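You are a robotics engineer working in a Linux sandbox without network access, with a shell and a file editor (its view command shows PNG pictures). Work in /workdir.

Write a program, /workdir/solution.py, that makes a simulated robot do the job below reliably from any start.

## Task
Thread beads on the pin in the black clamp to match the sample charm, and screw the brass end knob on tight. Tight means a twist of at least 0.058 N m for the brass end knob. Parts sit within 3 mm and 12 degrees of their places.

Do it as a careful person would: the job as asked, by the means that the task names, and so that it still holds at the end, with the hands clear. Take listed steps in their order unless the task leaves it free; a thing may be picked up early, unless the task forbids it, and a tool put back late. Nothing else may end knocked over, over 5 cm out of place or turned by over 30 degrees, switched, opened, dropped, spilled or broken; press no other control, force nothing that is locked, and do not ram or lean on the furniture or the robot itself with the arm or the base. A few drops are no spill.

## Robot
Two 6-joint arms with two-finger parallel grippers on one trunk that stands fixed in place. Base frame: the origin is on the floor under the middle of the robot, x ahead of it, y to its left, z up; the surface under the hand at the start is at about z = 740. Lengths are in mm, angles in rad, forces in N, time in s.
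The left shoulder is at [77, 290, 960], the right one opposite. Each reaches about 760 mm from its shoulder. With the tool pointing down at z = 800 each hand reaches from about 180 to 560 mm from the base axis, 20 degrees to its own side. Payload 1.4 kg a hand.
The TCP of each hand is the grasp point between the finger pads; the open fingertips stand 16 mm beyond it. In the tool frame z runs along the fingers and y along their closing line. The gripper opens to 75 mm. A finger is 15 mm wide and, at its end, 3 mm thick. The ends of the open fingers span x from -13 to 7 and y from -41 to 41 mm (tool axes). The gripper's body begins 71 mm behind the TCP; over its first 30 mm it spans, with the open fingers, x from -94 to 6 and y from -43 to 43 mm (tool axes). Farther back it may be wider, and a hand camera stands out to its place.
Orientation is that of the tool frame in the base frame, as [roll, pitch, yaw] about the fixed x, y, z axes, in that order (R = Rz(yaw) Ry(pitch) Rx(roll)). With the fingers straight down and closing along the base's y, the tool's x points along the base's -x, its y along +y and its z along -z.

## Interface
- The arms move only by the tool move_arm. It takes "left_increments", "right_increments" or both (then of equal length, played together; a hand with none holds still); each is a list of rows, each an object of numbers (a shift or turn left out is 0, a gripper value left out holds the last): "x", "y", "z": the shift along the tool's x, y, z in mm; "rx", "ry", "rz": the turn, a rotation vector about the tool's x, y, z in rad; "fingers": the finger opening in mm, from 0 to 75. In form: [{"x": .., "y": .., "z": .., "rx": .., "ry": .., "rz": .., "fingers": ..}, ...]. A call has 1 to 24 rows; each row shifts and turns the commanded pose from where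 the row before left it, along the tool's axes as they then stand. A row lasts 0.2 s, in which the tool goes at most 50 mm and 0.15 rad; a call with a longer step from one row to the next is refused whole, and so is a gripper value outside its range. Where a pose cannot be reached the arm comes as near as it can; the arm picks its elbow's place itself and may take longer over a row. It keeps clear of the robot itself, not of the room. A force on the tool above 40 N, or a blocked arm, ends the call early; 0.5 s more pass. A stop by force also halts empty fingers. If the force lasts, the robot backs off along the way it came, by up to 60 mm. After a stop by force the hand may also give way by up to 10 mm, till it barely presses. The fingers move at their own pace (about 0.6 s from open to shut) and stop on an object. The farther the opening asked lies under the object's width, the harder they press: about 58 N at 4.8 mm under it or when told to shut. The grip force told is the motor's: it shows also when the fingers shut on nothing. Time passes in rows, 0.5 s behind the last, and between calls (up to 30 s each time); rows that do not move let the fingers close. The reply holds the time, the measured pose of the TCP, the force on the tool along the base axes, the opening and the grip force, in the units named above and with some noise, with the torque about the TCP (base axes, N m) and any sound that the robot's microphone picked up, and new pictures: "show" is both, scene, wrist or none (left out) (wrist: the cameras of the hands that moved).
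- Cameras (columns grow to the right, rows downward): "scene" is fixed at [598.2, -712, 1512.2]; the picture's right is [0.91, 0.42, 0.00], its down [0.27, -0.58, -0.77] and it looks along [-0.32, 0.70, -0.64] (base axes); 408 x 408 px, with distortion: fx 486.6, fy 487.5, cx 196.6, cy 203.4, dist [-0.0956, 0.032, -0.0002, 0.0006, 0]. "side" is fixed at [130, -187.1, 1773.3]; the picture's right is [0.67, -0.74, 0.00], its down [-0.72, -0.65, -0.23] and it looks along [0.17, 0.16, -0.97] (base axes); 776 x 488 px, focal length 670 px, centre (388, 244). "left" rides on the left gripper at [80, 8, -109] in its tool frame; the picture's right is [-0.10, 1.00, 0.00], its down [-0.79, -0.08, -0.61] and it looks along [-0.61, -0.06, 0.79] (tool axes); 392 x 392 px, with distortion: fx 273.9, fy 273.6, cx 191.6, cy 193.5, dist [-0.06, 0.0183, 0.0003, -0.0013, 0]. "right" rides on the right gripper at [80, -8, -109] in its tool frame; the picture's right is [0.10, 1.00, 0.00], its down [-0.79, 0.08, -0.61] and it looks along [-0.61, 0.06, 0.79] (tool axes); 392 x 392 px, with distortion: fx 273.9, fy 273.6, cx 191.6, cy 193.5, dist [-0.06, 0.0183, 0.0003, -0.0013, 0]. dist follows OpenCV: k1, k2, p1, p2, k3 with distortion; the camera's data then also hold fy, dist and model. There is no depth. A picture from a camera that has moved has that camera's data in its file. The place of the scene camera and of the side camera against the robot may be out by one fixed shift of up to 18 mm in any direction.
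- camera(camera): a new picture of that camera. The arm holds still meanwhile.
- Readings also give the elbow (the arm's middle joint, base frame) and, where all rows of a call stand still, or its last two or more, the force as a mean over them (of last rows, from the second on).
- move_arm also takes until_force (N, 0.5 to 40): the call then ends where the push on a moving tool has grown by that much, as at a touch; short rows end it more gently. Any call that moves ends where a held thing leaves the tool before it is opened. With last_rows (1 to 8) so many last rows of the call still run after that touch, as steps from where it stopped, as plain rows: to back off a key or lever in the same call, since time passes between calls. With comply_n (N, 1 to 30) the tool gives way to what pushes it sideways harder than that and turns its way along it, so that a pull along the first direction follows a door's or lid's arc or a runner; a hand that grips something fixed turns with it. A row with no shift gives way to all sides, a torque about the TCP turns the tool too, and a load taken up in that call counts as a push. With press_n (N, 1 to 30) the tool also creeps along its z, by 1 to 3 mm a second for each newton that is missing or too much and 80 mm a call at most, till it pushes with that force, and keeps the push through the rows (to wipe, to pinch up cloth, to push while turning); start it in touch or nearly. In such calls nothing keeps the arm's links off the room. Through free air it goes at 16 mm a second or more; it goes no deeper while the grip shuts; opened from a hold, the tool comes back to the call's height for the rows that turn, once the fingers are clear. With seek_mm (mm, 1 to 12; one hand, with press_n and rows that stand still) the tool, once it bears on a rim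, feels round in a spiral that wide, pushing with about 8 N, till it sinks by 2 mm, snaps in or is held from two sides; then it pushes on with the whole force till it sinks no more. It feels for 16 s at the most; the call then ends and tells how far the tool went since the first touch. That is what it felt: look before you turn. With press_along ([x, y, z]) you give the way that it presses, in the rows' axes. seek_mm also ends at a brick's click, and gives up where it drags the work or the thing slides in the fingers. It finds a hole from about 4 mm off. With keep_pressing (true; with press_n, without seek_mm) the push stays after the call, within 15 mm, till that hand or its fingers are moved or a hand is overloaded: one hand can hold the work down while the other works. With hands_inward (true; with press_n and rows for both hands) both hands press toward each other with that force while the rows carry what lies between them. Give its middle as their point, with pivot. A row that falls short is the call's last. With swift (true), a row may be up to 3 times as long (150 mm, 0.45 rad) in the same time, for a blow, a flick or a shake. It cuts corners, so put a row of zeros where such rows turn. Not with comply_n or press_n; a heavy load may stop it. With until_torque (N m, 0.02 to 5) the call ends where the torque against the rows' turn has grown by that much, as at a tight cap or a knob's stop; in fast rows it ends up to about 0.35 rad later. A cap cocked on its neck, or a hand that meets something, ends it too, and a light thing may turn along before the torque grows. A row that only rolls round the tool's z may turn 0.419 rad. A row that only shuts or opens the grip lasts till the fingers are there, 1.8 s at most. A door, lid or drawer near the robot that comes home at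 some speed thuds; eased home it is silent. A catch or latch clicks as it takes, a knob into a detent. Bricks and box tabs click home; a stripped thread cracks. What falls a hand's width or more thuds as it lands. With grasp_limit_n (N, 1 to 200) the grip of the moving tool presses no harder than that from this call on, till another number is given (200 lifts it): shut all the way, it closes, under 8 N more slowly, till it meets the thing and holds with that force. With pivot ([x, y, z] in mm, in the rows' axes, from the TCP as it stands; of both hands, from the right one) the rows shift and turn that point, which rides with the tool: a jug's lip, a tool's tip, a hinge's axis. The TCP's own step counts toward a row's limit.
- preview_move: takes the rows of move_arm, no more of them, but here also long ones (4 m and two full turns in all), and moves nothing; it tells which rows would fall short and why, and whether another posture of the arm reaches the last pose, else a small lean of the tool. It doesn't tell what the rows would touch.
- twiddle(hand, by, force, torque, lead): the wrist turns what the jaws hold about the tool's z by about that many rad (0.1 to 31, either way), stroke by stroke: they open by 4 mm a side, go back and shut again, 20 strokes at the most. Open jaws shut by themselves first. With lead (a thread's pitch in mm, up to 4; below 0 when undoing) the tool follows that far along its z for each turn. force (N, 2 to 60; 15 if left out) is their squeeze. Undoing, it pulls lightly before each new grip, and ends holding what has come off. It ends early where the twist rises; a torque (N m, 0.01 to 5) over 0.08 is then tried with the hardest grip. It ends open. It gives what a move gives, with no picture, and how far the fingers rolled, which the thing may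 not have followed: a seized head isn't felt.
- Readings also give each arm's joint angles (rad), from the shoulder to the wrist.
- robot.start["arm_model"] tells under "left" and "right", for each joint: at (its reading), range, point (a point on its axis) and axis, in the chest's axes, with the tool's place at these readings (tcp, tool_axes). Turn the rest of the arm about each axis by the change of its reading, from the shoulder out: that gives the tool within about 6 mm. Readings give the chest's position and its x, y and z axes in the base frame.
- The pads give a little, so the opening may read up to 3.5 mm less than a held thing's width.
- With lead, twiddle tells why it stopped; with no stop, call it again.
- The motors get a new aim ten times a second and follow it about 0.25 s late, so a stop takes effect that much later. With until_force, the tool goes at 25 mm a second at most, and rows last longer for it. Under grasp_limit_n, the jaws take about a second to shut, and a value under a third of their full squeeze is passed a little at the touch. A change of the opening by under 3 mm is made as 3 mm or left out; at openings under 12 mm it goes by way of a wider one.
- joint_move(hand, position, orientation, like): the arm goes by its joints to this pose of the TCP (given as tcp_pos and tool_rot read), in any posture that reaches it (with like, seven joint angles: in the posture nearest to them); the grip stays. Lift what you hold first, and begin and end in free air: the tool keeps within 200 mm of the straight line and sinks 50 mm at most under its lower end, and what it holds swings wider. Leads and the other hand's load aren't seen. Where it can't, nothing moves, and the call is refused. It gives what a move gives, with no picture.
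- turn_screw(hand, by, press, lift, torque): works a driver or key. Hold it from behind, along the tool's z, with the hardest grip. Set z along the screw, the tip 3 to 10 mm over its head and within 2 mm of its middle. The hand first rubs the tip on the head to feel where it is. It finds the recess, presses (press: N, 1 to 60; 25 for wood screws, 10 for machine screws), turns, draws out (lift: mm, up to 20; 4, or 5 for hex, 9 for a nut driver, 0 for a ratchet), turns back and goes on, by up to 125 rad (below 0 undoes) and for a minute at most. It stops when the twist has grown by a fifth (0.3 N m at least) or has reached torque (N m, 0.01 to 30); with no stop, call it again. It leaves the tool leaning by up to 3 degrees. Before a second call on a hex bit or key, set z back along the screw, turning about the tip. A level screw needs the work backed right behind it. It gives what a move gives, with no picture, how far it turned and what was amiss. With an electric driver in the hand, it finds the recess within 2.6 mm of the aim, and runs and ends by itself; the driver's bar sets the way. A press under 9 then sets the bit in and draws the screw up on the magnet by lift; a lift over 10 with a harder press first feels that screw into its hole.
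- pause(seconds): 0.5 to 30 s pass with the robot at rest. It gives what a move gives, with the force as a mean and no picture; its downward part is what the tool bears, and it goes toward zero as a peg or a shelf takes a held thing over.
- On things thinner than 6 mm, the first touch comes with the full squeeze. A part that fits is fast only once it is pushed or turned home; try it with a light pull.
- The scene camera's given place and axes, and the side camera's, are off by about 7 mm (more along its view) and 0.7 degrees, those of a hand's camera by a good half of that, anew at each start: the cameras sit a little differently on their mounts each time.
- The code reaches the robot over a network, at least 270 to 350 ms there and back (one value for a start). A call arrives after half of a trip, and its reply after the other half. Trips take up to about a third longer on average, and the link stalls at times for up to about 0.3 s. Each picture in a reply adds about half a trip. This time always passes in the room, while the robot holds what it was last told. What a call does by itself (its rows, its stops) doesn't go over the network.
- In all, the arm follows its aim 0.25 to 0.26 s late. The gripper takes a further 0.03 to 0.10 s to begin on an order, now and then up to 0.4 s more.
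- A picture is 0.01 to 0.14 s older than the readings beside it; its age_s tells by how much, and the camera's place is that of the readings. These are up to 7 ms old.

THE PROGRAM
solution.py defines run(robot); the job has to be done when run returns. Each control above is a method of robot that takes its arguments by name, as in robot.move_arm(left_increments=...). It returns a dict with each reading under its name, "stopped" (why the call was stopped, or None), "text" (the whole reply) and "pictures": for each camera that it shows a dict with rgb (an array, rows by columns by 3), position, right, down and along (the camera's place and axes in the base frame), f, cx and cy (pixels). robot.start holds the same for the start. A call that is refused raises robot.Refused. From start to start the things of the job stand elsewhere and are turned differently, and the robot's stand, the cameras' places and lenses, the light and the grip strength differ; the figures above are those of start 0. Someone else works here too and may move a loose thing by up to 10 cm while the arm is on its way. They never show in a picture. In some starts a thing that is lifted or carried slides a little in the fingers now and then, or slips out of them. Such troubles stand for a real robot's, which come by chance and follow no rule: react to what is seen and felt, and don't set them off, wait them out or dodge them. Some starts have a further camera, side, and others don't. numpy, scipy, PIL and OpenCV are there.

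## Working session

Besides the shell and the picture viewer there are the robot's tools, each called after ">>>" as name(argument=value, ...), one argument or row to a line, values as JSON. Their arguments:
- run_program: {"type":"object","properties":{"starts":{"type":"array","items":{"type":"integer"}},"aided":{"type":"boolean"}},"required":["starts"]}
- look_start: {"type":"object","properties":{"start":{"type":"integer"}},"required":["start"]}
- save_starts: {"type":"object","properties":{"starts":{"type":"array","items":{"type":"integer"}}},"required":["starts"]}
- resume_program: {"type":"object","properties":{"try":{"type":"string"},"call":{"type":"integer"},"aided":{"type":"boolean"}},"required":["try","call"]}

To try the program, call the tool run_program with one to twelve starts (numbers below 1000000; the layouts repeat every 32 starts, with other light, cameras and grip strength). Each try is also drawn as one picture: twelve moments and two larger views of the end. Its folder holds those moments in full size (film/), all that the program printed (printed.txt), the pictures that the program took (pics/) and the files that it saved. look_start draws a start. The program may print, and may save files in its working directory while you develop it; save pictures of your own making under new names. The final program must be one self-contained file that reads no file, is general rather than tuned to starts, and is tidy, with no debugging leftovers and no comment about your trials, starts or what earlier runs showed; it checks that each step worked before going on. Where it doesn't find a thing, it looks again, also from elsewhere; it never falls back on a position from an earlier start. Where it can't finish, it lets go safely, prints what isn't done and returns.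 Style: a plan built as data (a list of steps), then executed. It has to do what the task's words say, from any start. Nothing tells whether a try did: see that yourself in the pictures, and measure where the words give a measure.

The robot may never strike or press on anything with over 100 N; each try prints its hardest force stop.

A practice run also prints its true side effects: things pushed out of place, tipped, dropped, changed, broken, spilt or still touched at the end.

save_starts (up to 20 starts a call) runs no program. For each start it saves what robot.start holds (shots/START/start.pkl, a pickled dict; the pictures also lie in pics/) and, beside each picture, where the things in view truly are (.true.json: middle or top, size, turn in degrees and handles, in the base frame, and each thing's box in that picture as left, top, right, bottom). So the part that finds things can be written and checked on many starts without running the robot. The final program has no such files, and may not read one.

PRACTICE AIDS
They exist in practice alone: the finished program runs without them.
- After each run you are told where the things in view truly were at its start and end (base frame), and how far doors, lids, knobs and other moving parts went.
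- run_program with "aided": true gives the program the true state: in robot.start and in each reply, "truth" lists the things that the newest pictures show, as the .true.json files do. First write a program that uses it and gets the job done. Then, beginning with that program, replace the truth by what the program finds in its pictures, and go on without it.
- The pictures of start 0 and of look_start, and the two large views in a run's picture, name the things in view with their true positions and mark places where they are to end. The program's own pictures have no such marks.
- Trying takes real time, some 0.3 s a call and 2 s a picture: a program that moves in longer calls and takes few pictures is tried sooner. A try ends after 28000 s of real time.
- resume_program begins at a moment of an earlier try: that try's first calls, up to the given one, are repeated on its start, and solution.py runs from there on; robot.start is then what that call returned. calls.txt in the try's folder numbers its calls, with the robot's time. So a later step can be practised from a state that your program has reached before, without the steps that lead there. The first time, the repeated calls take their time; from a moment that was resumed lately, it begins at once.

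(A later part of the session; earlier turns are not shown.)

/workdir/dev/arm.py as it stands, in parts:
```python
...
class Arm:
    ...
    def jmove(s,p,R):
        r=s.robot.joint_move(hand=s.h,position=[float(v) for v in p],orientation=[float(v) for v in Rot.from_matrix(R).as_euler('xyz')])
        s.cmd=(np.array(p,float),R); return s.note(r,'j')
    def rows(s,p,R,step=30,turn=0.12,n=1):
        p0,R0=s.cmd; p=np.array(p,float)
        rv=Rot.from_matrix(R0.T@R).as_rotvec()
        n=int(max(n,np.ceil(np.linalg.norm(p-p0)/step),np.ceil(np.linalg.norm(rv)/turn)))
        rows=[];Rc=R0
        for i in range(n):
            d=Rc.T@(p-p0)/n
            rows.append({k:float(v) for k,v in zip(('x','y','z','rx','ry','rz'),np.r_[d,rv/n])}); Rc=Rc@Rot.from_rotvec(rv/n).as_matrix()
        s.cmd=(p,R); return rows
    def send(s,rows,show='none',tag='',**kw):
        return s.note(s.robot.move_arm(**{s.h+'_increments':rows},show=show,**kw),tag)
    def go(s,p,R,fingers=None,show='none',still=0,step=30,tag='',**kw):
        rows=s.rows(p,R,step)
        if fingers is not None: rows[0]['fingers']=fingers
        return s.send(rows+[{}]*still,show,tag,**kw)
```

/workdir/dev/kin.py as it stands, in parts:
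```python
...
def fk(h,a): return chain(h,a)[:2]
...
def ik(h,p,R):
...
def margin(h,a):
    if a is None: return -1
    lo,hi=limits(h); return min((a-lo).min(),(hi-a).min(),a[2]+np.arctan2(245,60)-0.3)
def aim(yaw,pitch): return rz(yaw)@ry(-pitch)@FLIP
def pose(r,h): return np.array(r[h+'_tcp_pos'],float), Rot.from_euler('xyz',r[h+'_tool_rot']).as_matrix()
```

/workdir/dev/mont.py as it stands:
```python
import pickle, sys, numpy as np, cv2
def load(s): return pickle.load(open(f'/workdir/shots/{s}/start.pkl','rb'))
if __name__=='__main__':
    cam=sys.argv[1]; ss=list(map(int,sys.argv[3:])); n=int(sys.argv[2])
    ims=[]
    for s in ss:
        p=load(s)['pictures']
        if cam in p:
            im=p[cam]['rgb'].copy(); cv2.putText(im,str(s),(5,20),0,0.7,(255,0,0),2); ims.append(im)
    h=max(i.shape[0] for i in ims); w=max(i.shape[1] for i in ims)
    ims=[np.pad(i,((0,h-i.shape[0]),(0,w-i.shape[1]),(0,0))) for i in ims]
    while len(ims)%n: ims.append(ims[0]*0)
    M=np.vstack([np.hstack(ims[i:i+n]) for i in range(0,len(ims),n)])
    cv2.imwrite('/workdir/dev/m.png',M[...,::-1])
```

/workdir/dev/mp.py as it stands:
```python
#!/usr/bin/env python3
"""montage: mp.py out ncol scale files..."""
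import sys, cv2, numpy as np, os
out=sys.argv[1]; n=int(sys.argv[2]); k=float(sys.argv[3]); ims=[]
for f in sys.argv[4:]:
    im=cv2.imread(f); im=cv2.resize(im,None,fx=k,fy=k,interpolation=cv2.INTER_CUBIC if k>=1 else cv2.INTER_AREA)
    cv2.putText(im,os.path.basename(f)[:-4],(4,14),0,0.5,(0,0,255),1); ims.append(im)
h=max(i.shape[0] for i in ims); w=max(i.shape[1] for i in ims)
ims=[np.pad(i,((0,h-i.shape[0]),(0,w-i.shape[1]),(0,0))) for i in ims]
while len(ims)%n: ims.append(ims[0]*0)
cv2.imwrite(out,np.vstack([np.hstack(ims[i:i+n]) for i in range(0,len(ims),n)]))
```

View /workdir/runs/004_start1/pics/002_left.png

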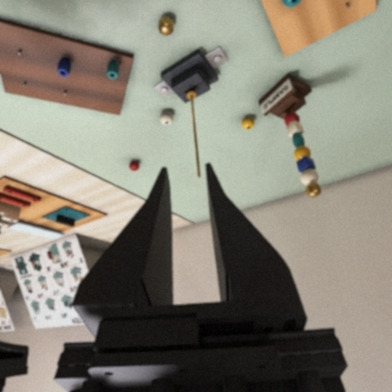

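```bash
cd /workdir/dev && cat > cam.py <<'E'
import numpy as np
def axes(c): return np.array([c['right'],c['down'],c['along']],float).T
def ortho(M):
    u,s,v=np.linalg.svd(M); return u@v
def proj(c,P,pos=None,R=None):
    pos=np.array(c['position']) if pos is None else pos; R=ortho(axes(c)) if R is None else R
    v=(np.atleast_2d(P)-pos)@R; x,y=v[:,0]/v[:,2],v[:,1]/v[:,2]
    k1,k2,p1,p2,k3=c.get('dist',np.zeros(5)); r=x*x+y*y; g=1+r*(k1+r*(k2+r*k3))
    return np.c_[c['cx']+c['f']*(x*g+2*p1*x*y+p2*(r+2*x*x)),c['cy']+c.get('fy',c['f'])*(y*g+p1*(r+2*y*y)+2*p2*x*y)]
E
cat > t4.py <<'E'
from kin import *; from cam import *
from mont import load
import json
from scipy.optimize import least_squares
np.set_printoptions(precision=1,suppress=True,linewidth=200)
for s in range(32):
    d=load(s)
    for h in('left','right'):
        c=d['pictures'][h]; P=[];U=[]
        for t in json.load(open(f'../shots/{s}/pics/000_{h}.true.json'))['things']:
            if 'box' in t and (t['name'].endswith('bead') or 'knob' in t['name']):
                b=t['box']; u=[(b[0]+b[2])/2,(b[1]+b[3])/2]
                if min(u)>5 and max(u)<387: P.append(t['centre']);U.append(u)
        p,Rt=pose(d,h); R0=ortho(axes(c))
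        mount=Rt.T@(c['position']-p)
        if len(P)<6: continue
        def f(x):
            Q=Rot.from_rotvec(np.radians(x[3:])).as_matrix()
            return np.r_[(proj(c,P,p+x[:3]+Q@(c['position']-p),Q@R0)-U).ravel(),x[:3]/30]
        r=least_squares(f,np.zeros(6),loss='soft_l1')
        print(s,h,len(P),'tcp err',r.x[:3],'rot',r.x[3:],'res %.2f'%np.std(r.fun),'raw',np.abs(f(np.zeros(6))).max().round(1),'mount',mount,(100*Rt.T@R0[:,2]),c['f'],c['cx'],c['cy'],c['rgb'].shape)
E
python3 t4.py
```

```text
0 left 7 tcp err [-2.   3.  -1.1] rot [ 0.6 -1.1  2.4] res 0.65 raw 11.4 mount [  80.     7.8 -109. ] [-60.8  -6.   79.2] 273.9 191.6 193.5 (392, 392, 3)
1 left 9 tcp err [-1.3 -1.3 -2.8] rot [ 0.2 -2.5 -1.8] res 0.20 raw 10.7 mount [  79.9    8.2 -109. ] [-60.9  -6.   79.1] 273.9 191.6 193.5 (392, 392, 3)
1 right 8 tcp err [  5.2 -16.9   2.1] rot [-4.2  2.2  2.5] res 0.29 raw 22.2 mount [  80.    -8.5 -109. ] [-60.9   6.1  79.1] 273.9 191.6 193.5 (392, 392, 3)
2 left 8 tcp err [-1.3 -3.3 -5.6] rot [-2.4 -1.5  0.4] res 0.18 raw 10.9 mount [  80.2    8.3 -109.3] [-60.9  -6.1  79.1] 273.9 191.6 193.5 (392, 392, 3)
3 right 6 tcp err [ 3.7 -1.1  2.4] rot [-1.  -3.   0.3] res 0.25 raw 13.7 mount [  80.    -8.6 -109. ] [-60.9   6.   79.1] 273.9 191.6 193.5 (392, 392, 3)
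4 right 7 tcp err [-4.8  1.  -0.6] rot [ 2.3  0.8 -3. ] res 0.17 raw 9.1 mount [  80.2   -8.7 -109.3] [-61.    5.8  79. ] 273.9 191.6 193.5 (392, 392, 3)
5 left 7 tcp err [ 5.4 13.6  2.1] rot [3.5 1.8 1.1] res 0.27 raw 23.5 mount [  79.4    7.6 -108.8] [-60.8  -6.   79.1] 273.9 191.6 193.5 (392, 392, 3)
5 right 8 tcp err [-10.5   1.2   8.3] rot [-0.6 -2.   0.3] res 0.33 raw 8.7 mount [  79.    -8.6 -107.3] [-61.   6.  79.] 273.9 191.6 193.5 (392, 392, 3)
6 left 7 tcp err [-1.6 -1.7  0.8] rot [ 0.3 -3.9  1. ] res 0.22 raw 17.2 mount [  80.1    7.5 -109.1] [-60.8  -5.9  79.2] 273.9 191.6 193.5 (392, 392, 3)
6 right 9 tcp err [ 2.6  1.1 -1.8] rot [-0.8 -1.8  2.6] res 0.23 raw 12.4 mount [  80.7   -7.7 -109.4] [-61.    6.1  79. ] 273.9 191.6 193.5 (392, 392, 3)
7 left 9 tcp err [-0.7 -6.  -1.4] rot [-2.3 -0.4 -0. ] res 0.45 raw 12.6 mount [  79.9    7.4 -109.1] [-60.9  -5.9  79.1] 273.9 191.6 193.5 (392, 392, 3)
7 right 6 tcp err [-4.4  6.6  4.4] rot [ 1.9 -2.  -0.6] res 0.58 raw 11.8 mount [  80.8   -8.1 -109.1] [-60.9   6.   79.1] 273.9 191.6 193.5 (392, 392, 3)
8 left 6 tcp err [2.1 8.7 4.3] rot [1.4 2.2 1. ] res 0.19 raw 11.3 mount [  80.5    7.8 -109.2] [-60.9  -6.   79.1] 273.9 191.6 193.5 (392, 392, 3)
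8 right 9 tcp err [-0.2 -0.5  4.1] rot [ 1.3 -0.8 -1.8] res 0.26 raw 11.2 mount [  79.9   -7.3 -109. ] [-61.   6.  79.] 273.9 191.6 193.5 (392, 392, 3)
9 left 8 tcp err [-5.8  0.8  1.5] rot [ 1.4 -1.7 -0.9] res 0.30 raw 5.9 mount [  80.3    7.8 -108.7] [-61.1  -5.7  78.9] 273.9 191.6 193.5 (392, 392, 3)
9 right 9 tcp err [-1.1  0.1 -1.1] rot [-0.4 -2.   2.1] res 0.94 raw 7.2 mount [  80.1   -7.1 -108.9] [-61.    6.2  79. ] 273.9 191.6 193.5 (392, 392, 3)
10 right 9 tcp err [-1.  -3.3  3.5] rot [-2.3  0.5  2.4] res 0.16 raw 13.2 mount [  80.3   -8.6 -109.2] [-61.    6.1  79. ] 273.9 191.6 193.5 (392, 392, 3)
11 left 9 tcp err [ 2.6 -0.3 -5.7] rot [-0.2 -0.5 -5.3] res 0.24 raw 16.4 mount [  80.4    8.  -108.8] [-60.9  -6.   79.1] 273.9 191.6 193.5 (392, 392, 3)
11 right 8 tcp err [ 0.8  0.6 -0.2] rot [-0.7 -1.8 -6.4] res 0.26 raw 26.3 mount [  79.8   -7.2 -109.1] [-60.9   6.1  79.1] 273.9 191.6 193.5 (392, 392, 3)
12 left 9 tcp err [-5.3 -0.6 -3.2] rot [-0.3  0.1 -1. ] res 0.28 raw 6.5 mount [  80.3    7.6 -109.2] [-61.   -5.9  79. ] 273.9 191.6 193.5 (392, 392, 3)
12 right 9 tcp err [-5.7 15.7  1.5] rot [ 1.5 -4.3  1. ] res 0.23 raw 17.0 mount [  80.1   -7.3 -109.2] [-61.1   5.9  79. ] 273.9 191.6 193.5 (392, 392, 3)
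13 left 8 tcp err [-1.1 -2.4 -1.1] rot [ 0.9 -1.8 -1.3] res 0.23 raw 9.2 mount [  80.3    7.9 -108.8] [-60.9  -6.1  79.1] 273.9 191.6 193.5 (392, 392, 3)
14 left 10 tcp err [-2.2 -7.  -3. ] rot [-0.4 -1.5 -2. ] res 0.16 raw 11.8 mount [  80.2    7.4 -108.9] [-60.9  -5.8  79.1] 273.9 191.6 193.5 (392, 392, 3)
14 right 6 tcp err [ 6.8 -1.  -2.7] rot [-1.3 -0.7  1.8] res 0.20 raw 10.8 mount [  80.4   -8.4 -109.2] [-60.9   6.   79. ] 273.9 191.6 193.5 (392, 392, 3)
15 left 8 tcp err [-1.3  0.6 -3.7] rot [ 2.1 -4.5 -3.7] res 0.32 raw 14.7 mount [  79.6    7.7 -109.1] [-60.9  -6.   79.1] 273.9 191.6 193.5 (392, 392, 3)
15 right 7 tcp err [ 9.9 -5.3  1.2] rot [-3.6  0.4  0.2] res 0.20 raw 20.3 mount [  79.8   -9.  -109.3] [-60.9   6.1  79. ] 273.9 191.6 193.5 (392, 392, 3)
16 left 7 tcp err [ 4.  -5.  -3.1] rot [-2.2 -3.5  0.6] res 0.18 raw 17.9 mount [  79.8    7.8 -109. ] [-60.8  -6.   79.2] 273.9 191.6 193.5 (392, 392, 3)
16 right 6 tcp err [-2.3 -4.   6.2] rot [-1.6  2.2 -0.4] res 0.15 raw 9.4 mount [  79.7   -8.3 -109.3] [-60.8   6.   79.1] 273.9 191.6 193.5 (392, 392, 3)
17 right 8 tcp err [ 1.8  1.5 -3.6] rot [-0.7 -1.8  1.7] res 0.34 raw 7.9 mount [  80.8   -8.  -109.1] [-60.9   5.8  79.1] 273.9 191.6 193.5 (392, 392, 3)
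18 right 10 tcp err [-3.5  0.7  4.3] rot [-0.3 -0.5 -2.1] res 0.18 raw 6.3 mount [  80.4   -7.  -109.1] [-61.   6.  79.] 273.9 191.6 193.5 (392, 392, 3)
19 left 9 tcp err [-0.1 -2.2  2.7] rot [-1.7 -1.6  1.1] res 0.26 raw 11.7 mount [  79.6    7.7 -109.1] [-60.8  -6.1  79.2] 273.9 191.6 193.5 (392, 392, 3)
20 left 9 tcp err [  1.3  -1.3 -15.1] rot [-0.5 -0.7  2.6] res 0.32 raw 10.3 mount [  80.3    8.1 -108.6] [-60.9  -6.   79.1] 273.9 191.6 193.5 (392, 392, 3)
21 left 8 tcp err [ 1.8 -0.3  1.1] rot [ 2.1 -2.6 -7.4] res 0.48 raw 20.0 mount [  79.8    7.9 -109.1] [-60.9  -6.   79.1] 273.9 191.6 193.5 (392, 392, 3)
23 left 9 tcp err [-5.3  6.2  3.6] rot [ 1.2  1.5 -0.3] res 0.18 raw 11.3 mount [  80.4    7.8 -108.8] [-60.9  -5.9  79.1] 273.9 191.6 193.5 (392, 392, 3)
23 right 9 tcp err [-7.1  6.9 -1.9] rot [ 1.4 -2.  -1.7] res 0.28 raw 10.8 mount [  80.3   -7.5 -109.1] [-60.9   6.1  79.1] 273.9 191.6 193.5 (392, 392, 3)
24 left 6 tcp err [ 1.8  0.9 -7.1] rot [-0.1  2.1  1.6] res 0.20 raw 9.7 mount [  80.5    7.4 -108.8] [-61.  -6.  79.] 273.9 191.6 193.5 (392, 392, 3)
25 left 9 tcp err [-3.6  2.6  5.3] rot [ 0.5 -1.1  0.9] res 0.58 raw 7.8 mount [  80.    8. -109.] [-61.  -6.  79.] 273.9 191.6 193.5 (392, 392, 3)
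25 right 10 tcp err [-2.4  3.4 -4.8] rot [0.7 1.3 0.5] res 0.33 raw 7.9 mount [  80.    -8.4 -109.1] [-61.    5.9  79. ] 273.9 191.6 193.5 (392, 392, 3)
26 left 9 tcp err [ 3.3 -5.8 -4.8] rot [-1.6 -4.  -1.2] res 0.19 raw 16.2 mount [  80.3    8.  -108.7] [-61.   -5.9  79. ] 273.9 191.6 193.5 (392, 392, 3)
26 right 7 tcp err [ 3.  -8.6 -3.7] rot [-0.7  2.8  5. ] res 0.21 raw 23.0 mount [  79.8   -7.4 -109. ] [-61.   6.  79.] 273.9 191.6 193.5 (392, 392, 3)
27 left 9 tcp err [0.  9.3 2.2] rot [ 2.1  2.9 -3.2] res 0.23 raw 20.6 mount [  80.4    8.1 -108.8] [-61.   -6.1  79. ] 273.9 191.6 193.5 (392, 392, 3)
27 right 10 tcp err [-5.1 10.7  1.3] rot [ 1.7 -3.9 -0.1] res 0.27 raw 14.1 mount [  79.7   -8.  -109.1] [-61.1   5.8  79. ] 273.9 191.6 193.5 (392, 392, 3)
28 left 8 tcp err [-11.6  -7.6   0.9] rot [-2.2 -2.  -1.6] res 0.25 raw 19.1 mount [  80.3    7.9 -109. ] [-60.9  -5.9  79.1] 273.9 191.6 193.5 (392, 392, 3)
28 right 8 tcp err [-9.2 -3.5 -0.1] rot [ 0.4  0.4 -0.3] res 0.26 raw 10.0 mount [  80.    -7.1 -109. ] [-61.   6.  79.] 273.9 191.6 193.5 (392, 392, 3)
29 left 8 tcp err [3.7 4.1 0.4] rot [2.  1.8 1.4] res 0.22 raw 12.8 mount [  80.2    7.8 -109. ] [-61.   -5.8  79.1] 273.9 191.6 193.5 (392, 392, 3)
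29 right 10 tcp err [-1.4  3.9 -6.7] rot [ 1.8 -0.5 -0.6] res 0.26 raw 8.6 mount [  79.6   -7.8 -109.1] [-60.9   6.1  79.1] 273.9 191.6 193.5 (392, 392, 3)
30 left 9 tcp err [ 6.8  4.  -3.4] rot [ 2.9 -0.1  1.5] res 0.21 raw 19.8 mount [  80.     7.6 -108.9] [-61.   -6.1  79. ] 273.9 191.6 193.5 (392, 392, 3)
30 right 8 tcp err [ -0.8 -13.8   2.7] rot [-1.7  0.7  0. ] res 0.58 raw 16.3 mount [  80.6   -7.9 -109. ] [-61.   6.  79.] 273.9 191.6 193.5 (392, 392, 3)
31 left 7 tcp err [1.9 2.1 0. ] rot [-1.9 -0.1 -0.3] res 0.33 raw 6.0 mount [  80.5    7.6 -109. ] [-60.8  -6.   79.1] 273.9 191.6 193.5 (392, 392, 3)
31 right 9 tcp err [ 7.2 -3.1 -7. ] rot [-1.2 -0.   0.8] res 0.27 raw 9.1 mount [  80.3   -7.2 -109.2] [-60.8   6.1  79.1] 273.9 191.6 193.5 (392, 392, 3)
```

```bash
cd /workdir && cat >> dev/arm.py <<'E'
BAND=np.radians([0.33,1.05,1.05,0.8,0.8,0.75])
def settle(A,at,tol=np.radians(0.15),n=4,show='none',joints=range(6),verbose=False):
    h=A.h; lead=BAND.copy(); mask=np.zeros(6,bool); mask[list(joints)]=True
    for i in range(n):
        q=A.q(); e=(at-q)*mask; mv=np.abs(e)>tol
        if not mv.any(): break
        c=np.where(mv,at+np.sign(e)*lead,q)
        rows=A.rows(*fk(h,c),step=12,turn=0.05)
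        A.send(rows[:22]+[{},{}])
        q2=A.q(); e2=at-q2
        if verbose: print('   settle',np.degrees(e),'->',np.degrees(e2))
        lead=np.where(mv&(np.sign(e2)==np.sign(e)),lead+np.minimum(np.abs(e2),np.radians(.3)),BAND*0.9)
    A.send(A.rows(*fk(h,A.q())),show=show)
def reach(A,p,R,**k): settle(A,ik(A.h,p,R),**k); e=pose(A.r,A.h)[0]-p; print('reach',np.array(p),'err',e); return e
def tr(r,name):
    for t in r.get('truth',[]):
        if t['name']==name: return t
def st(r,name):
    t=tr(r,name); return t and (t['centre'],t['yaw'],t['tilt'])
def brief(r,h): return [l for l in r['text'].split('\n') if not(l.startswith('right' if h=='left' else 'left') or l.startswith('chest') or 'elbow' in l or 'joint' in l[:12])]
E
cat > solution.py <<'E'
import sys; sys.path.insert(0,'/workdir/dev')
from arm import *
def run(robot):
    LOG=[]; K='brass end knob'; h='left'
    A=Arm(robot,h,LOG)
    try:
        R=aim(-0.6,0); off=np.array([-2,3,-1.])
        A.jmove([330,100,980],R)
        A.go([435,24,945],R,fingers=34)
        A.go([435,24,800],R)
        reach(A,[435,24,790]-off,R,show='wrist',verbose=True)
        reach(A,[435,24,765]-off,R,show='wrist',verbose=True)
        p=pose(A.r,h)[0]
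        for i in range(8):
            a=ik(h,p+[0,0,-2*(i+1)],R); q=A.q(); c=a+np.sign(a-ik(h,p,R))*BAND*(np.abs(a-ik(h,p,R))>0.001)
            r=A.go(*fk(h,c),still=3,show='wrist'); print(i,r['left_tcp_pos'],r['left_force'],st(r,K))
            if r['left_tcp_pos'][2]<755: break
        A.go(*fk(h,A.q()))
        r=A.send([{'fingers':0}],show='wrist',grasp_limit_n=25); print(brief(r,h),st(r,K))
        r=A.go([435,24,800],R,show='wrist'); print(brief(r,h),st(r,K))
        r=A.go([435,24,935],R,show='wrist'); print(brief(r,h),st(r,K))
        r=A.go([365,20,935],R,show='wrist'); print(brief(r,h),st(r,K))
        for z in (925,918,914):
            for i in range(2):
                d=np.array([365,20,z])-tr(A.r,K)['centre']
                reach(A,pose(A.r,h)[0]+d,R,show='wrist',verbose=True); print(st(A.r,K))
    finally: pickle.dump(LOG,open('log.pkl','wb'))
E
```

```text
(no output)
```

>>> run_program(
  starts=[0],
  aided=true,
)

```text
start 0: the program crashed; ended at 44 s after 26 calls; force stops 0; side effects: none; picture: runs/005_start0/film.png
truly, at the start (base frame, mm): red round bead middle [217.0, 83.0, 749.0], turned -153.0 degrees; cream cube bead middle [498.0, -46.0, 748.0], turned 33.0 degrees; teal barrel bead middle [538.0, -77.0, 751.0], turned -58.0 degrees; yellow round bead middle [575.0, 92.0, 749.0], turned 38.0 degrees; blue cube bead middle [305.0, 41.0, 748.0], turned -146.0 degrees; cream round bead middle [180.0, -127.0, 749.0], turned 121.0 degrees; brass end knob middle [435.0, 24.0, 748.0], turned -98.0 degrees; charm pin middle [365.0, 20.0, 826.0], turned -90.0 degrees; teal round bead middle [335.0, 161.0, 757.0], turned -90.0 degrees; red cube bead middle [287.0, 161.0, 756.0], turned -90.0 degrees; pale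 bead board middle [335.0, 185.0, 747.0], turned -90.0 degrees; short bearing block middle [395.0, -532.0, 766.0], turned -90.0 degrees; bearing cap middle [395.0, -442.0, 754.0], turned -90.0 degrees; bearing cap middle [395.0, -487.0, 754.0], turned -90.0 degrees; short bearing block middle [395.0, -577.0, 766.0], turned -90.0 degrees; sample charm middle [496.0, 92.0, 825.0], turned -57.0 degrees
truly, at the end (base frame, mm): red round bead middle [217.0, 83.0, 749.0], turned -153.0 degrees; cream cube bead middle [498.0, -46.0, 748.0], turned 33.0 degrees; teal barrel bead middle [538.0, -77.0, 751.0], turned -58.0 degrees; yellow round bead middle [575.0, 92.0, 749.0], turned 38.0 degrees; blue cube bead middle [305.0, 41.0, 748.0], turned -146.0 degrees; cream round bead middle [180.0, -127.0, 749.0], turned 121.0 degrees; brass end knob middle [435.0, 24.0, 748.0], turned -98.0 degrees; charm pin middle [365.0, 20.0, 826.0], turned -90.0 degrees; teal round bead middle [335.0, 161.0, 757.0], turned -90.0 degrees; red cube bead middle [286.0, 162.0, 756.0], turned -90.0 degrees; pale bead board middle [335.0, 185.0, 747.0], turned -90.0 degrees; sample charm middle [496.0, 92.0, 825.0], turned -57.0 degrees; blue barrel bead middle [335.0, -121.0, 759.0], turned -90.0 degrees; short bearing block middle [395.0, -532.0, 766.0], turned -90.0 degrees; bearing cap middle [395.0, -442.0, 754.0], turned -90.0 degrees; bearing cap middle [395.0, -487.0, 754.0], turned -90.0 degrees
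1.66  -0.23   0.04]
reach [437.  21. 766.] err [-98.   72.8  24.9]
0 [285.1, 134.7, 789.4] [3.7, -2.4, -0.8] ([435.0, 24.0, 748.0], -98.0, 0)
1 [286.3, 133.8, 788.7] [2.5, -2.6, -1.6] ([435.0, 24.0, 748.0], -98.0, 0)
2 [287.1, 133.5, 788.5] [1.7, -2.5, 0.2] ([435.0, 24.0, 748.0], -98.0, 0)
3 [288.2, 132.8, 787.9] [1.7, -1.3, -0.3] ([435.0, 24.0, 748.0], -98.0, 0)
4 [289.3, 131.5, 787.4] [2.1, -0.7, 0.5] ([435.0, 24.0, 748.0], -98.0, 0)
5 [290.1, 131.4, 786.9] [0.4, -0.8, 0.4] ([435.0, 24.0, 748.0], -98.0, 0)
6 [291.7, 130.0, 786.4] [1.4, -0.7, 1.9] ([435.0, 24.0, 748.0], -98.0, 0)
7 [292.0, 129.3, 785.3] [0.2, -0.3, 1.6] ([435.0, 24.0, 748.0], -98.0, 0)
['t: 37.7', 'left_tcp_pos: [242.5, 164.8, 798.2]', 'left_tool_rot: [3.129, -0.023, 2.536]', 'left_force: [2.6, -0.8, -0.8]', 'left_mean force: [2.36, -1.19, -1.02]', 'left_wrist_torque: [0.02, 0.03, 0.0]', 'left_width: 0.0', 'left_grasp_force: 22.4'] ([435.0, 24.0, 748.0], -98.0, 0)
['t: 39.8', 'left_tcp_pos: [394.4, 55.7, 817.2]', 'left_tool_rot: [3.133, 0.054, 2.541]', 'left_force: [-4.7, 2.6, 0.5]', 'left_wrist_torque: [0.02, -0.08, 0.02]', 'left_width: 0.0', 'left_grasp_force: 23.1'] ([435.0, 24.0, 748.0], -98.0, 0)
['t: 41.8', 'left_tcp_pos: [395.8, 56.1, 933.9]', 'left_tool_rot: [3.131, 0.009, 2.54]', 'left_force: [0.4, 0.8, -1.1]', 'left_wrist_torque: [0.03, -0.09, -0.04]', 'left_width: 0.0', 'left_grasp_force: 22.6'] ([435.0, 24.0, 748.0], -98.0, 0)
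['t: 43.3', 'left_tcp_pos: [319.7, 59.2, 944.5]', 'left_tool_rot: [3.129, -0.033, 2.522]', 'left_force: [4.3, -4.3, 1.6]', 'left_wrist_torque: [0.11, 0.0, -0.07]', 'left_width: 0.0', 'left_grasp_force: 22.2'] ([435.0, 24.0, 748.0], -98.0, 0)
Traceback (most recent call last):
  File "solution.py", line 26, in run
    reach(A,pose(A.r,h)[0]+d,R,show='wrist',verbose=True); print(st(A.r,K))
    ~~~~~^^^^^^^^^^^^^^^^^^^^^^^^^^^^^^^^^^^^^^^^^^^^^^^^
  File "/workdir/dev/arm.py", line 41, in reach
    def reach(A,p,R,**k): settle(A,ik(A.h,p,R),**k); e=pose(A.r,A.h)[0]-p; print('reach',np.array(p),'err',e); return e
                          ~~~~~~^^^^^^^^^^^^^^^^^^^
  File "/workdir/dev/arm.py", line 32, in settle
    q=A.q(); e=(at-q)*mask; mv=np.abs(e)>tol
                ~~^~
TypeError: unsupported operand type(s) for -: 'NoneType' and 'float'
```

```bash
cd /workdir && head -12 runs/005_start0/printed.txt; cd dev; python3 -c "
from kin import *
import pickle
for tag,h,cmd,r in pickle.load(open('../runs/005_start0/log.pkl','rb'))[:8]: print(cmd[0].round(),r['left_tcp_pos'],[l for l in r['text'].split('\n') if 'reach' in l or 'short' in l])
"
```

```text
   settle [ -0.04  20.   -30.17   9.78   0.51  -0.67] -> [  0.02  18.34 -30.32  12.26  -0.04  -0.1 ]
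   settle [  0.02  18.34 -30.32  12.26  -0.04  -0.1 ] -> [  0.03  18.22 -30.14  12.1    0.08  -0.22]
   settle [  0.03  18.22 -30.14  12.1    0.08  -0.22] -> [  0.05  18.22 -30.19  12.15   0.08  -0.13]
   settle [  0.05  18.22 -30.19  12.15   0.08  -0.13] -> [  0.08  17.61 -30.22  12.09   0.11  -0.16]
reach [437.  21. 791.] err [-97.   69.3  27.7]
   settle [  0.22  31.55 -46.93  12.91   0.06  -0.18] -> [ -0.04  18.38 -31.04  12.15  -0.01   0.13]
   settle [ -0.04  18.38 -31.04  12.15  -0.01   0.13] -> [  0.05  17.53 -30.25  11.79  -0.18   0.04]
   settle [  0.05  17.53 -30.25  11.79  -0.18   0.04] -> [  0.05  17.34 -30.05  11.61  -0.06   0.04]
   settle [  0.05  17.34 -30.05  11.61  -0.06   0.04] -> [  0.17  17.26 -30.02  11.66  -0.23   0.04]
reach [437.  21. 766.] err [-98.   72.8  24.9]
0 [285.1, 134.7, 789.4] [3.7, -2.4, -0.8] ([435.0, 24.0, 748.0], -98.0, 0)
1 [286.3, 133.8, 788.7] [2.5, -2.6, -1.6] ([435.0, 24.0, 748.0], -98.0, 0)
[330. 100. 980.] [321.7, 101.5, 978.3] []
[435.  24. 945.] [389.0, 54.3, 962.2] ['left hand out of reach, approached as far as the arm can: row 3 (row 3: joint 4 at its end (1 is at the shoulder); short by 5.0 mm and 0.0 rad)']
[435.  24. 800.] [386.6, 55.9, 824.5] []
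[438.  24. 787.] [391.9, 54.0, 810.7] []
[435.  22. 786.] [391.6, 53.6, 810.6] []
[435.  23. 785.] [391.5, 53.6, 810.4] []
[434.  23. 784.] [389.7, 54.5, 806.2] []
[390.  55. 806.] [340.0, 90.3, 818.7] []
```

```bash
cd /workdir && python3 - <<'E'
s=open('dev/arm.py').read()
a=s.index("    def rows(s"); b=s.index("    def send(s")
s=s[:a]+'''    def rows(s,p,R,step=30,turn=0.12,n=1):
        p0,R0=s.cmd; p=np.array(p,float)
        a0,a1=ik(s.h,p0,R0),ik(s.h,p,R)
        assert margin(s.h,a1)>0,('unreachable',p,a1)
        rv=Rot.from_matrix(R0.T@R).as_rotvec()
        n=int(max(n,np.ceil(np.linalg.norm(p-p0)/step),np.ceil(np.linalg.norm(rv)/turn)))
        rows=[]
        for i in range(n):
            pn,Rn=fk(s.h,a0+(a1-a0)*(i+1)/n)
            rows.append({k:float(v) for k,v in zip(('x','y','z','rx','ry','rz'),np.r_[R0.T@(pn-p0),Rot.from_matrix(R0.T@Rn).as_rotvec()])}); p0,R0=pn,Rn
        s.cmd=(p,R); return rows
'''+s[b:]
open('dev/arm.py','w').write(s)
s=open('solution.py').read()
s=s.replace("A.go([435,24,945],R,fingers=34)","A.go([385,60,940],R,fingers=34); A.go([432,28,890],R)")
s=s.replace("r=A.go([435,24,935],R,show='wrist')","A.go([432,28,890],R); r=A.go([385,60,940],R,show='wrist')")
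open('solution.py','w').write(s)
E
cd dev; python3 -c "
from kin import *
for p in ([385,60,940],[432,28,890],[435,24,800],[437,21,755],[365,20,935]): print(margin('left',ik('left',p,aim(-0.6,0))))"
```

```text
0.10866344027890085
-0.10762958821648388
0.2601317950546283
0.28608388538343693
0.09009714665829915
```

```bash
cd /workdir && sed -i 's/\[432,28,890\]/[428,30,850]/g' solution.py; cd dev; python3 -c "
from kin import *
for p in ([428,30,850],): print(margin('left',ik('left',p,aim(-0.6,0))))"
```

```text
0.215226565387455
```

>>> run_program(
  starts=[0],
  aided=true,
)

```text
start 0: the program ran to its end; ended at 67 s after 46 calls; force stops 0; side effects: charm end is still touched; picture: runs/006_start0/film.png
truly, at the start (base frame, mm): red round bead middle [217.0, 83.0, 749.0], turned -153.0 degrees; cream cube bead middle [498.0, -46.0, 748.0], turned 33.0 degrees; teal barrel bead middle [538.0, -77.0, 751.0], turned -58.0 degrees; yellow round bead middle [575.0, 92.0, 749.0], turned 38.0 degrees; blue cube bead middle [305.0, 41.0, 748.0], turned -146.0 degrees; cream round bead middle [180.0, -127.0, 749.0], turned 121.0 degrees; brass end knob middle [435.0, 24.0, 748.0], turned -98.0 degrees; charm pin middle [365.0, 20.0, 826.0], turned -90.0 degrees; teal round bead middle [335.0, 161.0, 757.0], turned -90.0 degrees; red cube bead middle [287.0, 161.0, 756.0], turned -90.0 degrees; pale bead board middle [335.0, 185.0, 747.0], turned -90.0 degrees; short bearing block middle [395.0, -532.0, 766.0], turned -90.0 degrees; bearing cap middle [395.0, -442.0, 754.0], turned -90.0 degrees; bearing cap middle [395.0, -487.0, 754.0], turned -90.0 degrees; short bearing block middle [395.0, -577.0, 766.0], turned -90.0 degrees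; sample charm middle [496.0, 92.0, 825.0], turned -57.0 degrees
truly, at the end (base frame, mm): red round bead middle [217.0, 83.0, 749.0], turned -153.0 degrees; cream cube bead middle [498.0, -46.0, 748.0], turned 33.0 degrees; teal barrel bead middle [538.0, -77.0, 751.0], turned -58.0 degrees; yellow round bead middle [575.0, 92.0, 749.0], turned 38.0 degrees; blue cube bead middle [305.0, 41.0, 748.0], turned -146.0 degrees; cream round bead middle [180.0, -127.0, 749.0], turned 121.0 degrees; brass end knob middle [366.0, 19.0, 915.0], turned -98.0 degrees; charm pin middle [365.0, 20.0, 826.0], turned -90.0 degrees; sample charm middle [496.0, 92.0, 825.0], turned -57.0 degrees; teal round bead middle [335.0, 161.0, 757.0], turned -90.0 degrees; blue barrel bead middle [335.0, -121.0, 759.0], turned -90.0 degrees; red cube bead middle [287.0, 161.0, 756.0], turned -90.0 degrees; pale bead board middle [335.0, 185.0, 747.0], turned -90.0 degrees; dark bead board middle [335.0, -145.0, 747.0], turned -90.0 degrees; short bearing block middle [395.0, -532.0, 766.0], turned -90.0 degrees; bearing cap middle [395.0, -442.0, 754.0], turned -90.0 degrees
 0.21]', 'left_wrist_torque: [0.02, 0.0, -0.03]', 'left_width: 15.9', 'left_grasp_force: 21.3'] ([435.0, 25.0, 749.0], -99.0, 0)
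['t: 36.5', 'left_tcp_pos: [427.6, 27.3, 778.0]', 'left_tool_rot: [-3.14, -0.033, 2.54]', 'left_force: [0.7, -0.2, -2.2]', 'left_wrist_torque: [-0.05, -0.05, 0.02]', 'left_width: 15.9', 'left_grasp_force: 21.4'] ([431.0, 27.0, 767.0], -99.0, 1)
['t: 39.5', 'left_tcp_pos: [391.3, 56.6, 933.2]', 'left_tool_rot: [-3.14, 0.009, 2.54]', 'left_force: [5.3, -4.1, 0.6]', 'left_wrist_torque: [-0.07, -0.06, -0.03]', 'left_width: 15.9', 'left_grasp_force: 21.1'] ([394.0, 55.0, 923.0], -99.0, 1)
['t: 40.8', 'left_tcp_pos: [367.4, 19.7, 941.0]', 'left_tool_rot: [-3.135, 0.026, 2.517]', 'left_force: [-6.2, 5.5, -2.2]', 'left_wrist_torque: [-0.02, -0.04, -0.04]', 'left_width: 15.9', 'left_grasp_force: 20.8'] ([370.0, 18.0, 931.0], -100.0, 2)
   settle [-0.18  0.13  1.39  0.    0.22  1.59] -> [ 0.07  0.05  0.01  0.06 -0.04  0.08]
reach [362.4  21.7 935. ] err [ 0.2 -0.2  0.3]
([366.0, 21.0, 925.0], -98.0, 1)
   settle [-0.16 -0.03  0.06 -0.03 -0.02  0.3 ] -> [-0.08  0.06 -0.06  0.11 -0.05  0.11]
reach [361.6  20.5 935.3] err [0.9 0.9 0.1]
([366.0, 21.0, 925.0], -98.0, 1)
   settle [-0.16 -0.08  1.76 -1.57 -0.05  0.19] -> [-0.08 -0.08  0.12 -0.31  0.06  0.  ]
   settle [-0.08 -0.08  0.12 -0.31  0.06  0.  ] -> [-0.1  -0.03  0.06  0.26 -0.    0.02]
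   settle [-0.1  -0.03  0.06  0.26 -0.    0.02] -> [-0.2   0.03 -0.04  0.13  0.08  0.12]
   settle [-0.2   0.03 -0.04  0.13  0.08  0.12] -> [-0.08 -0.01  0.03  0.17  0.07  0.11]
reach [361.5  20.4 928.4] err [ 1.2  0.2 -0.2]
([366.0, 20.0, 918.0], -98.0, 1)
   settle [-0.09 -0.16  0.29 -0.07  0.02  0.12] -> [-0.17  0.08 -0.12  0.15 -0.05  0.09]
   settle [-0.17  0.08 -0.12  0.15 -0.05  0.09] -> [-0.03 -0.14  0.13 -0.1   0.05  0.07]
reach [361.7  20.6 928.2] err [ 0.2  0.4 -0.5]
([366.0, 21.0, 917.0], -98.0, 1)
   settle [-0.19 -0.23  1.06 -0.94  0.05  0.23] -> [-0.09 -0.09 -1.04  0.55 -0.01 -0.11]
   settle [-0.09 -0.09 -1.04  0.55 -0.01 -0.11] -> [-0.18 -0.18 -0.93  0.42  0.   -0.02]
   settle [-0.18 -0.18 -0.93  0.42  0.   -0.02] -> [-0.11 -0.11  0.74 -0.34  0.05  0.03]
   settle [-0.11 -0.11  0.74 -0.34  0.05  0.03] -> [-0.13 -0.07 -0.9   0.29  0.   -0.01]
reach [360.9  20.  924.7] err [-1.3  2.6 -4. ]
([363.0, 22.0, 910.0], -98.0, 1)
   settle [-0.04 -0.1  -0.89  0.18  0.02 -0.15] -> [-0.01 -0.08  0.11 -0.04 -0.03  0.04]
reach [361.6  20.6 924.7] err [ 0.7 -0.3  0.3]
([366.0, 19.0, 915.0], -98.0, 1)
```

```bash
cd /workdir && head -24 runs/006_start0/printed.txt; ls runs/006_start0/pics/*left.png | tr '\n' ' '; tail -22 runs/006_start0/calls.txt | tr '\n' ';'; P=runs/006_start0/pics; dev/mp.py dev/m.png 4 1.2 $(ls $P/*left.png | sed -n '2,4p;8,30p' | head -16)
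```

```text
   settle [-0.04  2.53 -0.45 -2.    0.49 -0.56] -> [-0.04 -0.04  0.64 -0.42  0.2  -0.16]
   settle [-0.04 -0.04  0.64 -0.42  0.2  -0.16] -> [-0.    0.09 -0.26  0.46 -0.1   0.15]
   settle [-0.    0.09 -0.26  0.46 -0.1   0.15] -> [ 0.02  0.09 -0.13  0.04  0.03  0.01]
reach [437.  21. 791.] err [-0.1 -0.8  0.2]
   settle [ 0.1   1.74  2.38 -4.   -0.04  0.05] -> [ 0.16  0.56 -0.53  0.14  0.03  0.04]
   settle [ 0.16  0.56 -0.53  0.14  0.03  0.04] -> [-0.07 -0.13  0.35  0.07  0.08 -0.01]
   settle [-0.07 -0.13  0.35  0.07  0.08 -0.01] -> [ 0.01 -0.   -0.74  0.23  0.04  0.02]
   settle [ 0.01 -0.   -0.74  0.23  0.04  0.02] -> [ 0.12 -0.13 -0.56  0.   -0.01  0.03]
reach [437.  21. 766.] err [-3.7  0.8 -3.2]
0 [431.3, 23.2, 758.1] [7.6, -4.4, 4.6] ([435.0, 24.0, 748.0], -98.0, 0)
1 [431.5, 23.6, 757.9] [6.7, -5.3, 4.7] ([435.0, 24.0, 748.0], -98.0, 0)
2 [431.3, 23.6, 757.9] [6.5, -5.7, 6.5] ([435.0, 24.0, 748.0], -98.0, 0)
3 [431.2, 23.5, 757.8] [6.4, -4.8, 5.3] ([435.0, 24.0, 748.0], -98.0, 0)
4 [430.9, 23.0, 757.6] [5.1, -2.9, 6.7] ([435.0, 24.0, 748.0], -98.0, 0)
5 [431.0, 23.1, 757.4] [2.8, -2.1, 7.2] ([435.0, 24.0, 748.0], -98.0, 0)
6 [431.0, 23.2, 757.3] [2.0, -1.4, 7.6] ([435.0, 24.0, 748.0], -98.0, 0)
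7 [430.7, 22.8, 757.2] [4.3, -2.6, 7.7] ([435.0, 24.0, 748.0], -98.0, 0)
['t: 35.2', 'left_tcp_pos: [430.2, 22.9, 758.5]', 'left_tool_rot: [-3.14, -0.012, 2.538]', 'left_force: [1.5, -1.5, 0.0]', 'left_mean force: [2.46, -1.68, 0.21]', 'left_wrist_torque: [0.02, 0.0, -0.03]', 'left_width: 15.9', 'left_grasp_force: 21.3'] ([435.0, 25.0, 749.0], -99.0, 0)
['t: 36.5', 'left_tcp_pos: [427.6, 27.3, 778.0]', 'left_tool_rot: [-3.14, -0.033, 2.54]', 'left_force: [0.7, -0.2, -2.2]', 'left_wrist_torque: [-0.05, -0.05, 0.02]', 'left_width: 15.9', 'left_grasp_force: 21.4'] ([431.0, 27.0, 767.0], -99.0, 1)
['t: 39.5', 'left_tcp_pos: [391.3, 56.6, 933.2]', 'left_tool_rot: [-3.14, 0.009, 2.54]', 'left_force: [5.3, -4.1, 0.6]', 'left_wrist_torque: [-0.07, -0.06, -0.03]', 'left_width: 15.9', 'left_grasp_force: 21.1'] ([394.0, 55.0, 923.0], -99.0, 1)
['t: 40.8', 'left_tcp_pos: [367.4, 19.7, 941.0]', 'left_tool_rot: [-3.135, 0.026, 2.517]', 'left_force: [-6.2, 5.5, -2.2]', 'left_wrist_torque: [-0.02, -0.04, -0.04]', 'left_width: 15.9', 'left_grasp_force: 20.8'] ([370.0, 18.0, 931.0], -100.0, 2)
   settle [-0.18  0.13  1.39  0.    0.22  1.59] -> [ 0.07  0.05  0.01  0.06 -0.04  0.08]
reach [362.4  21.7 935. ] err [ 0.2 -0.2  0.3]
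([366.0, 21.0, 925.0], -98.0, 1)
runs/006_start0/pics/000_left.png runs/006_start0/pics/009_left.png runs/006_start0/pics/016_left.png runs/006_start0/pics/017_left.png runs/006_start0/pics/018_left.png runs/006_start0/pics/019_left.png runs/006_start0/pics/021_left.png runs/006_start0/pics/022_left.png runs/006_start0/pics/023_left.png runs/006_start0/pics/025_left.png runs/006_start0/pics/026_left.png runs/006_start0/pics/028_left.png runs/006_start0/pics/030_left.png runs/006_start0/pics/032_left.png runs/006_start0/pics/033_left.png runs/006_start0/pics/036_left.png runs/006_start0/pics/038_left.png runs/006_start0/pics/045_left.png runs/006_start0/pics/048_left.png runs/006_start0/pics/054_left.png runs/006_start0/pics/057_left.png 25 37.9 s move_arm;26 39.5 s move_arm;27 40.8 s move_arm;28 42.4 s move_arm;29 43.4 s move_arm;30 44.9 s move_arm;31 45.9 s move_arm;32 47.7 s move_arm;33 49.1 s move_arm;34 50.5 s move_arm;35 51.9 s move_arm;36 52.9 s move_arm;37 54.4 s move_arm;38 55.8 s move_arm;39 56.8 s move_arm;40 58.4 s move_arm;41 59.8 s move_arm;42 61.2 s move_arm;43 62.8 s move_arm;44 63.8 s move_arm;45 65.3 s move_arm;46 66.3 s move_arm;
```

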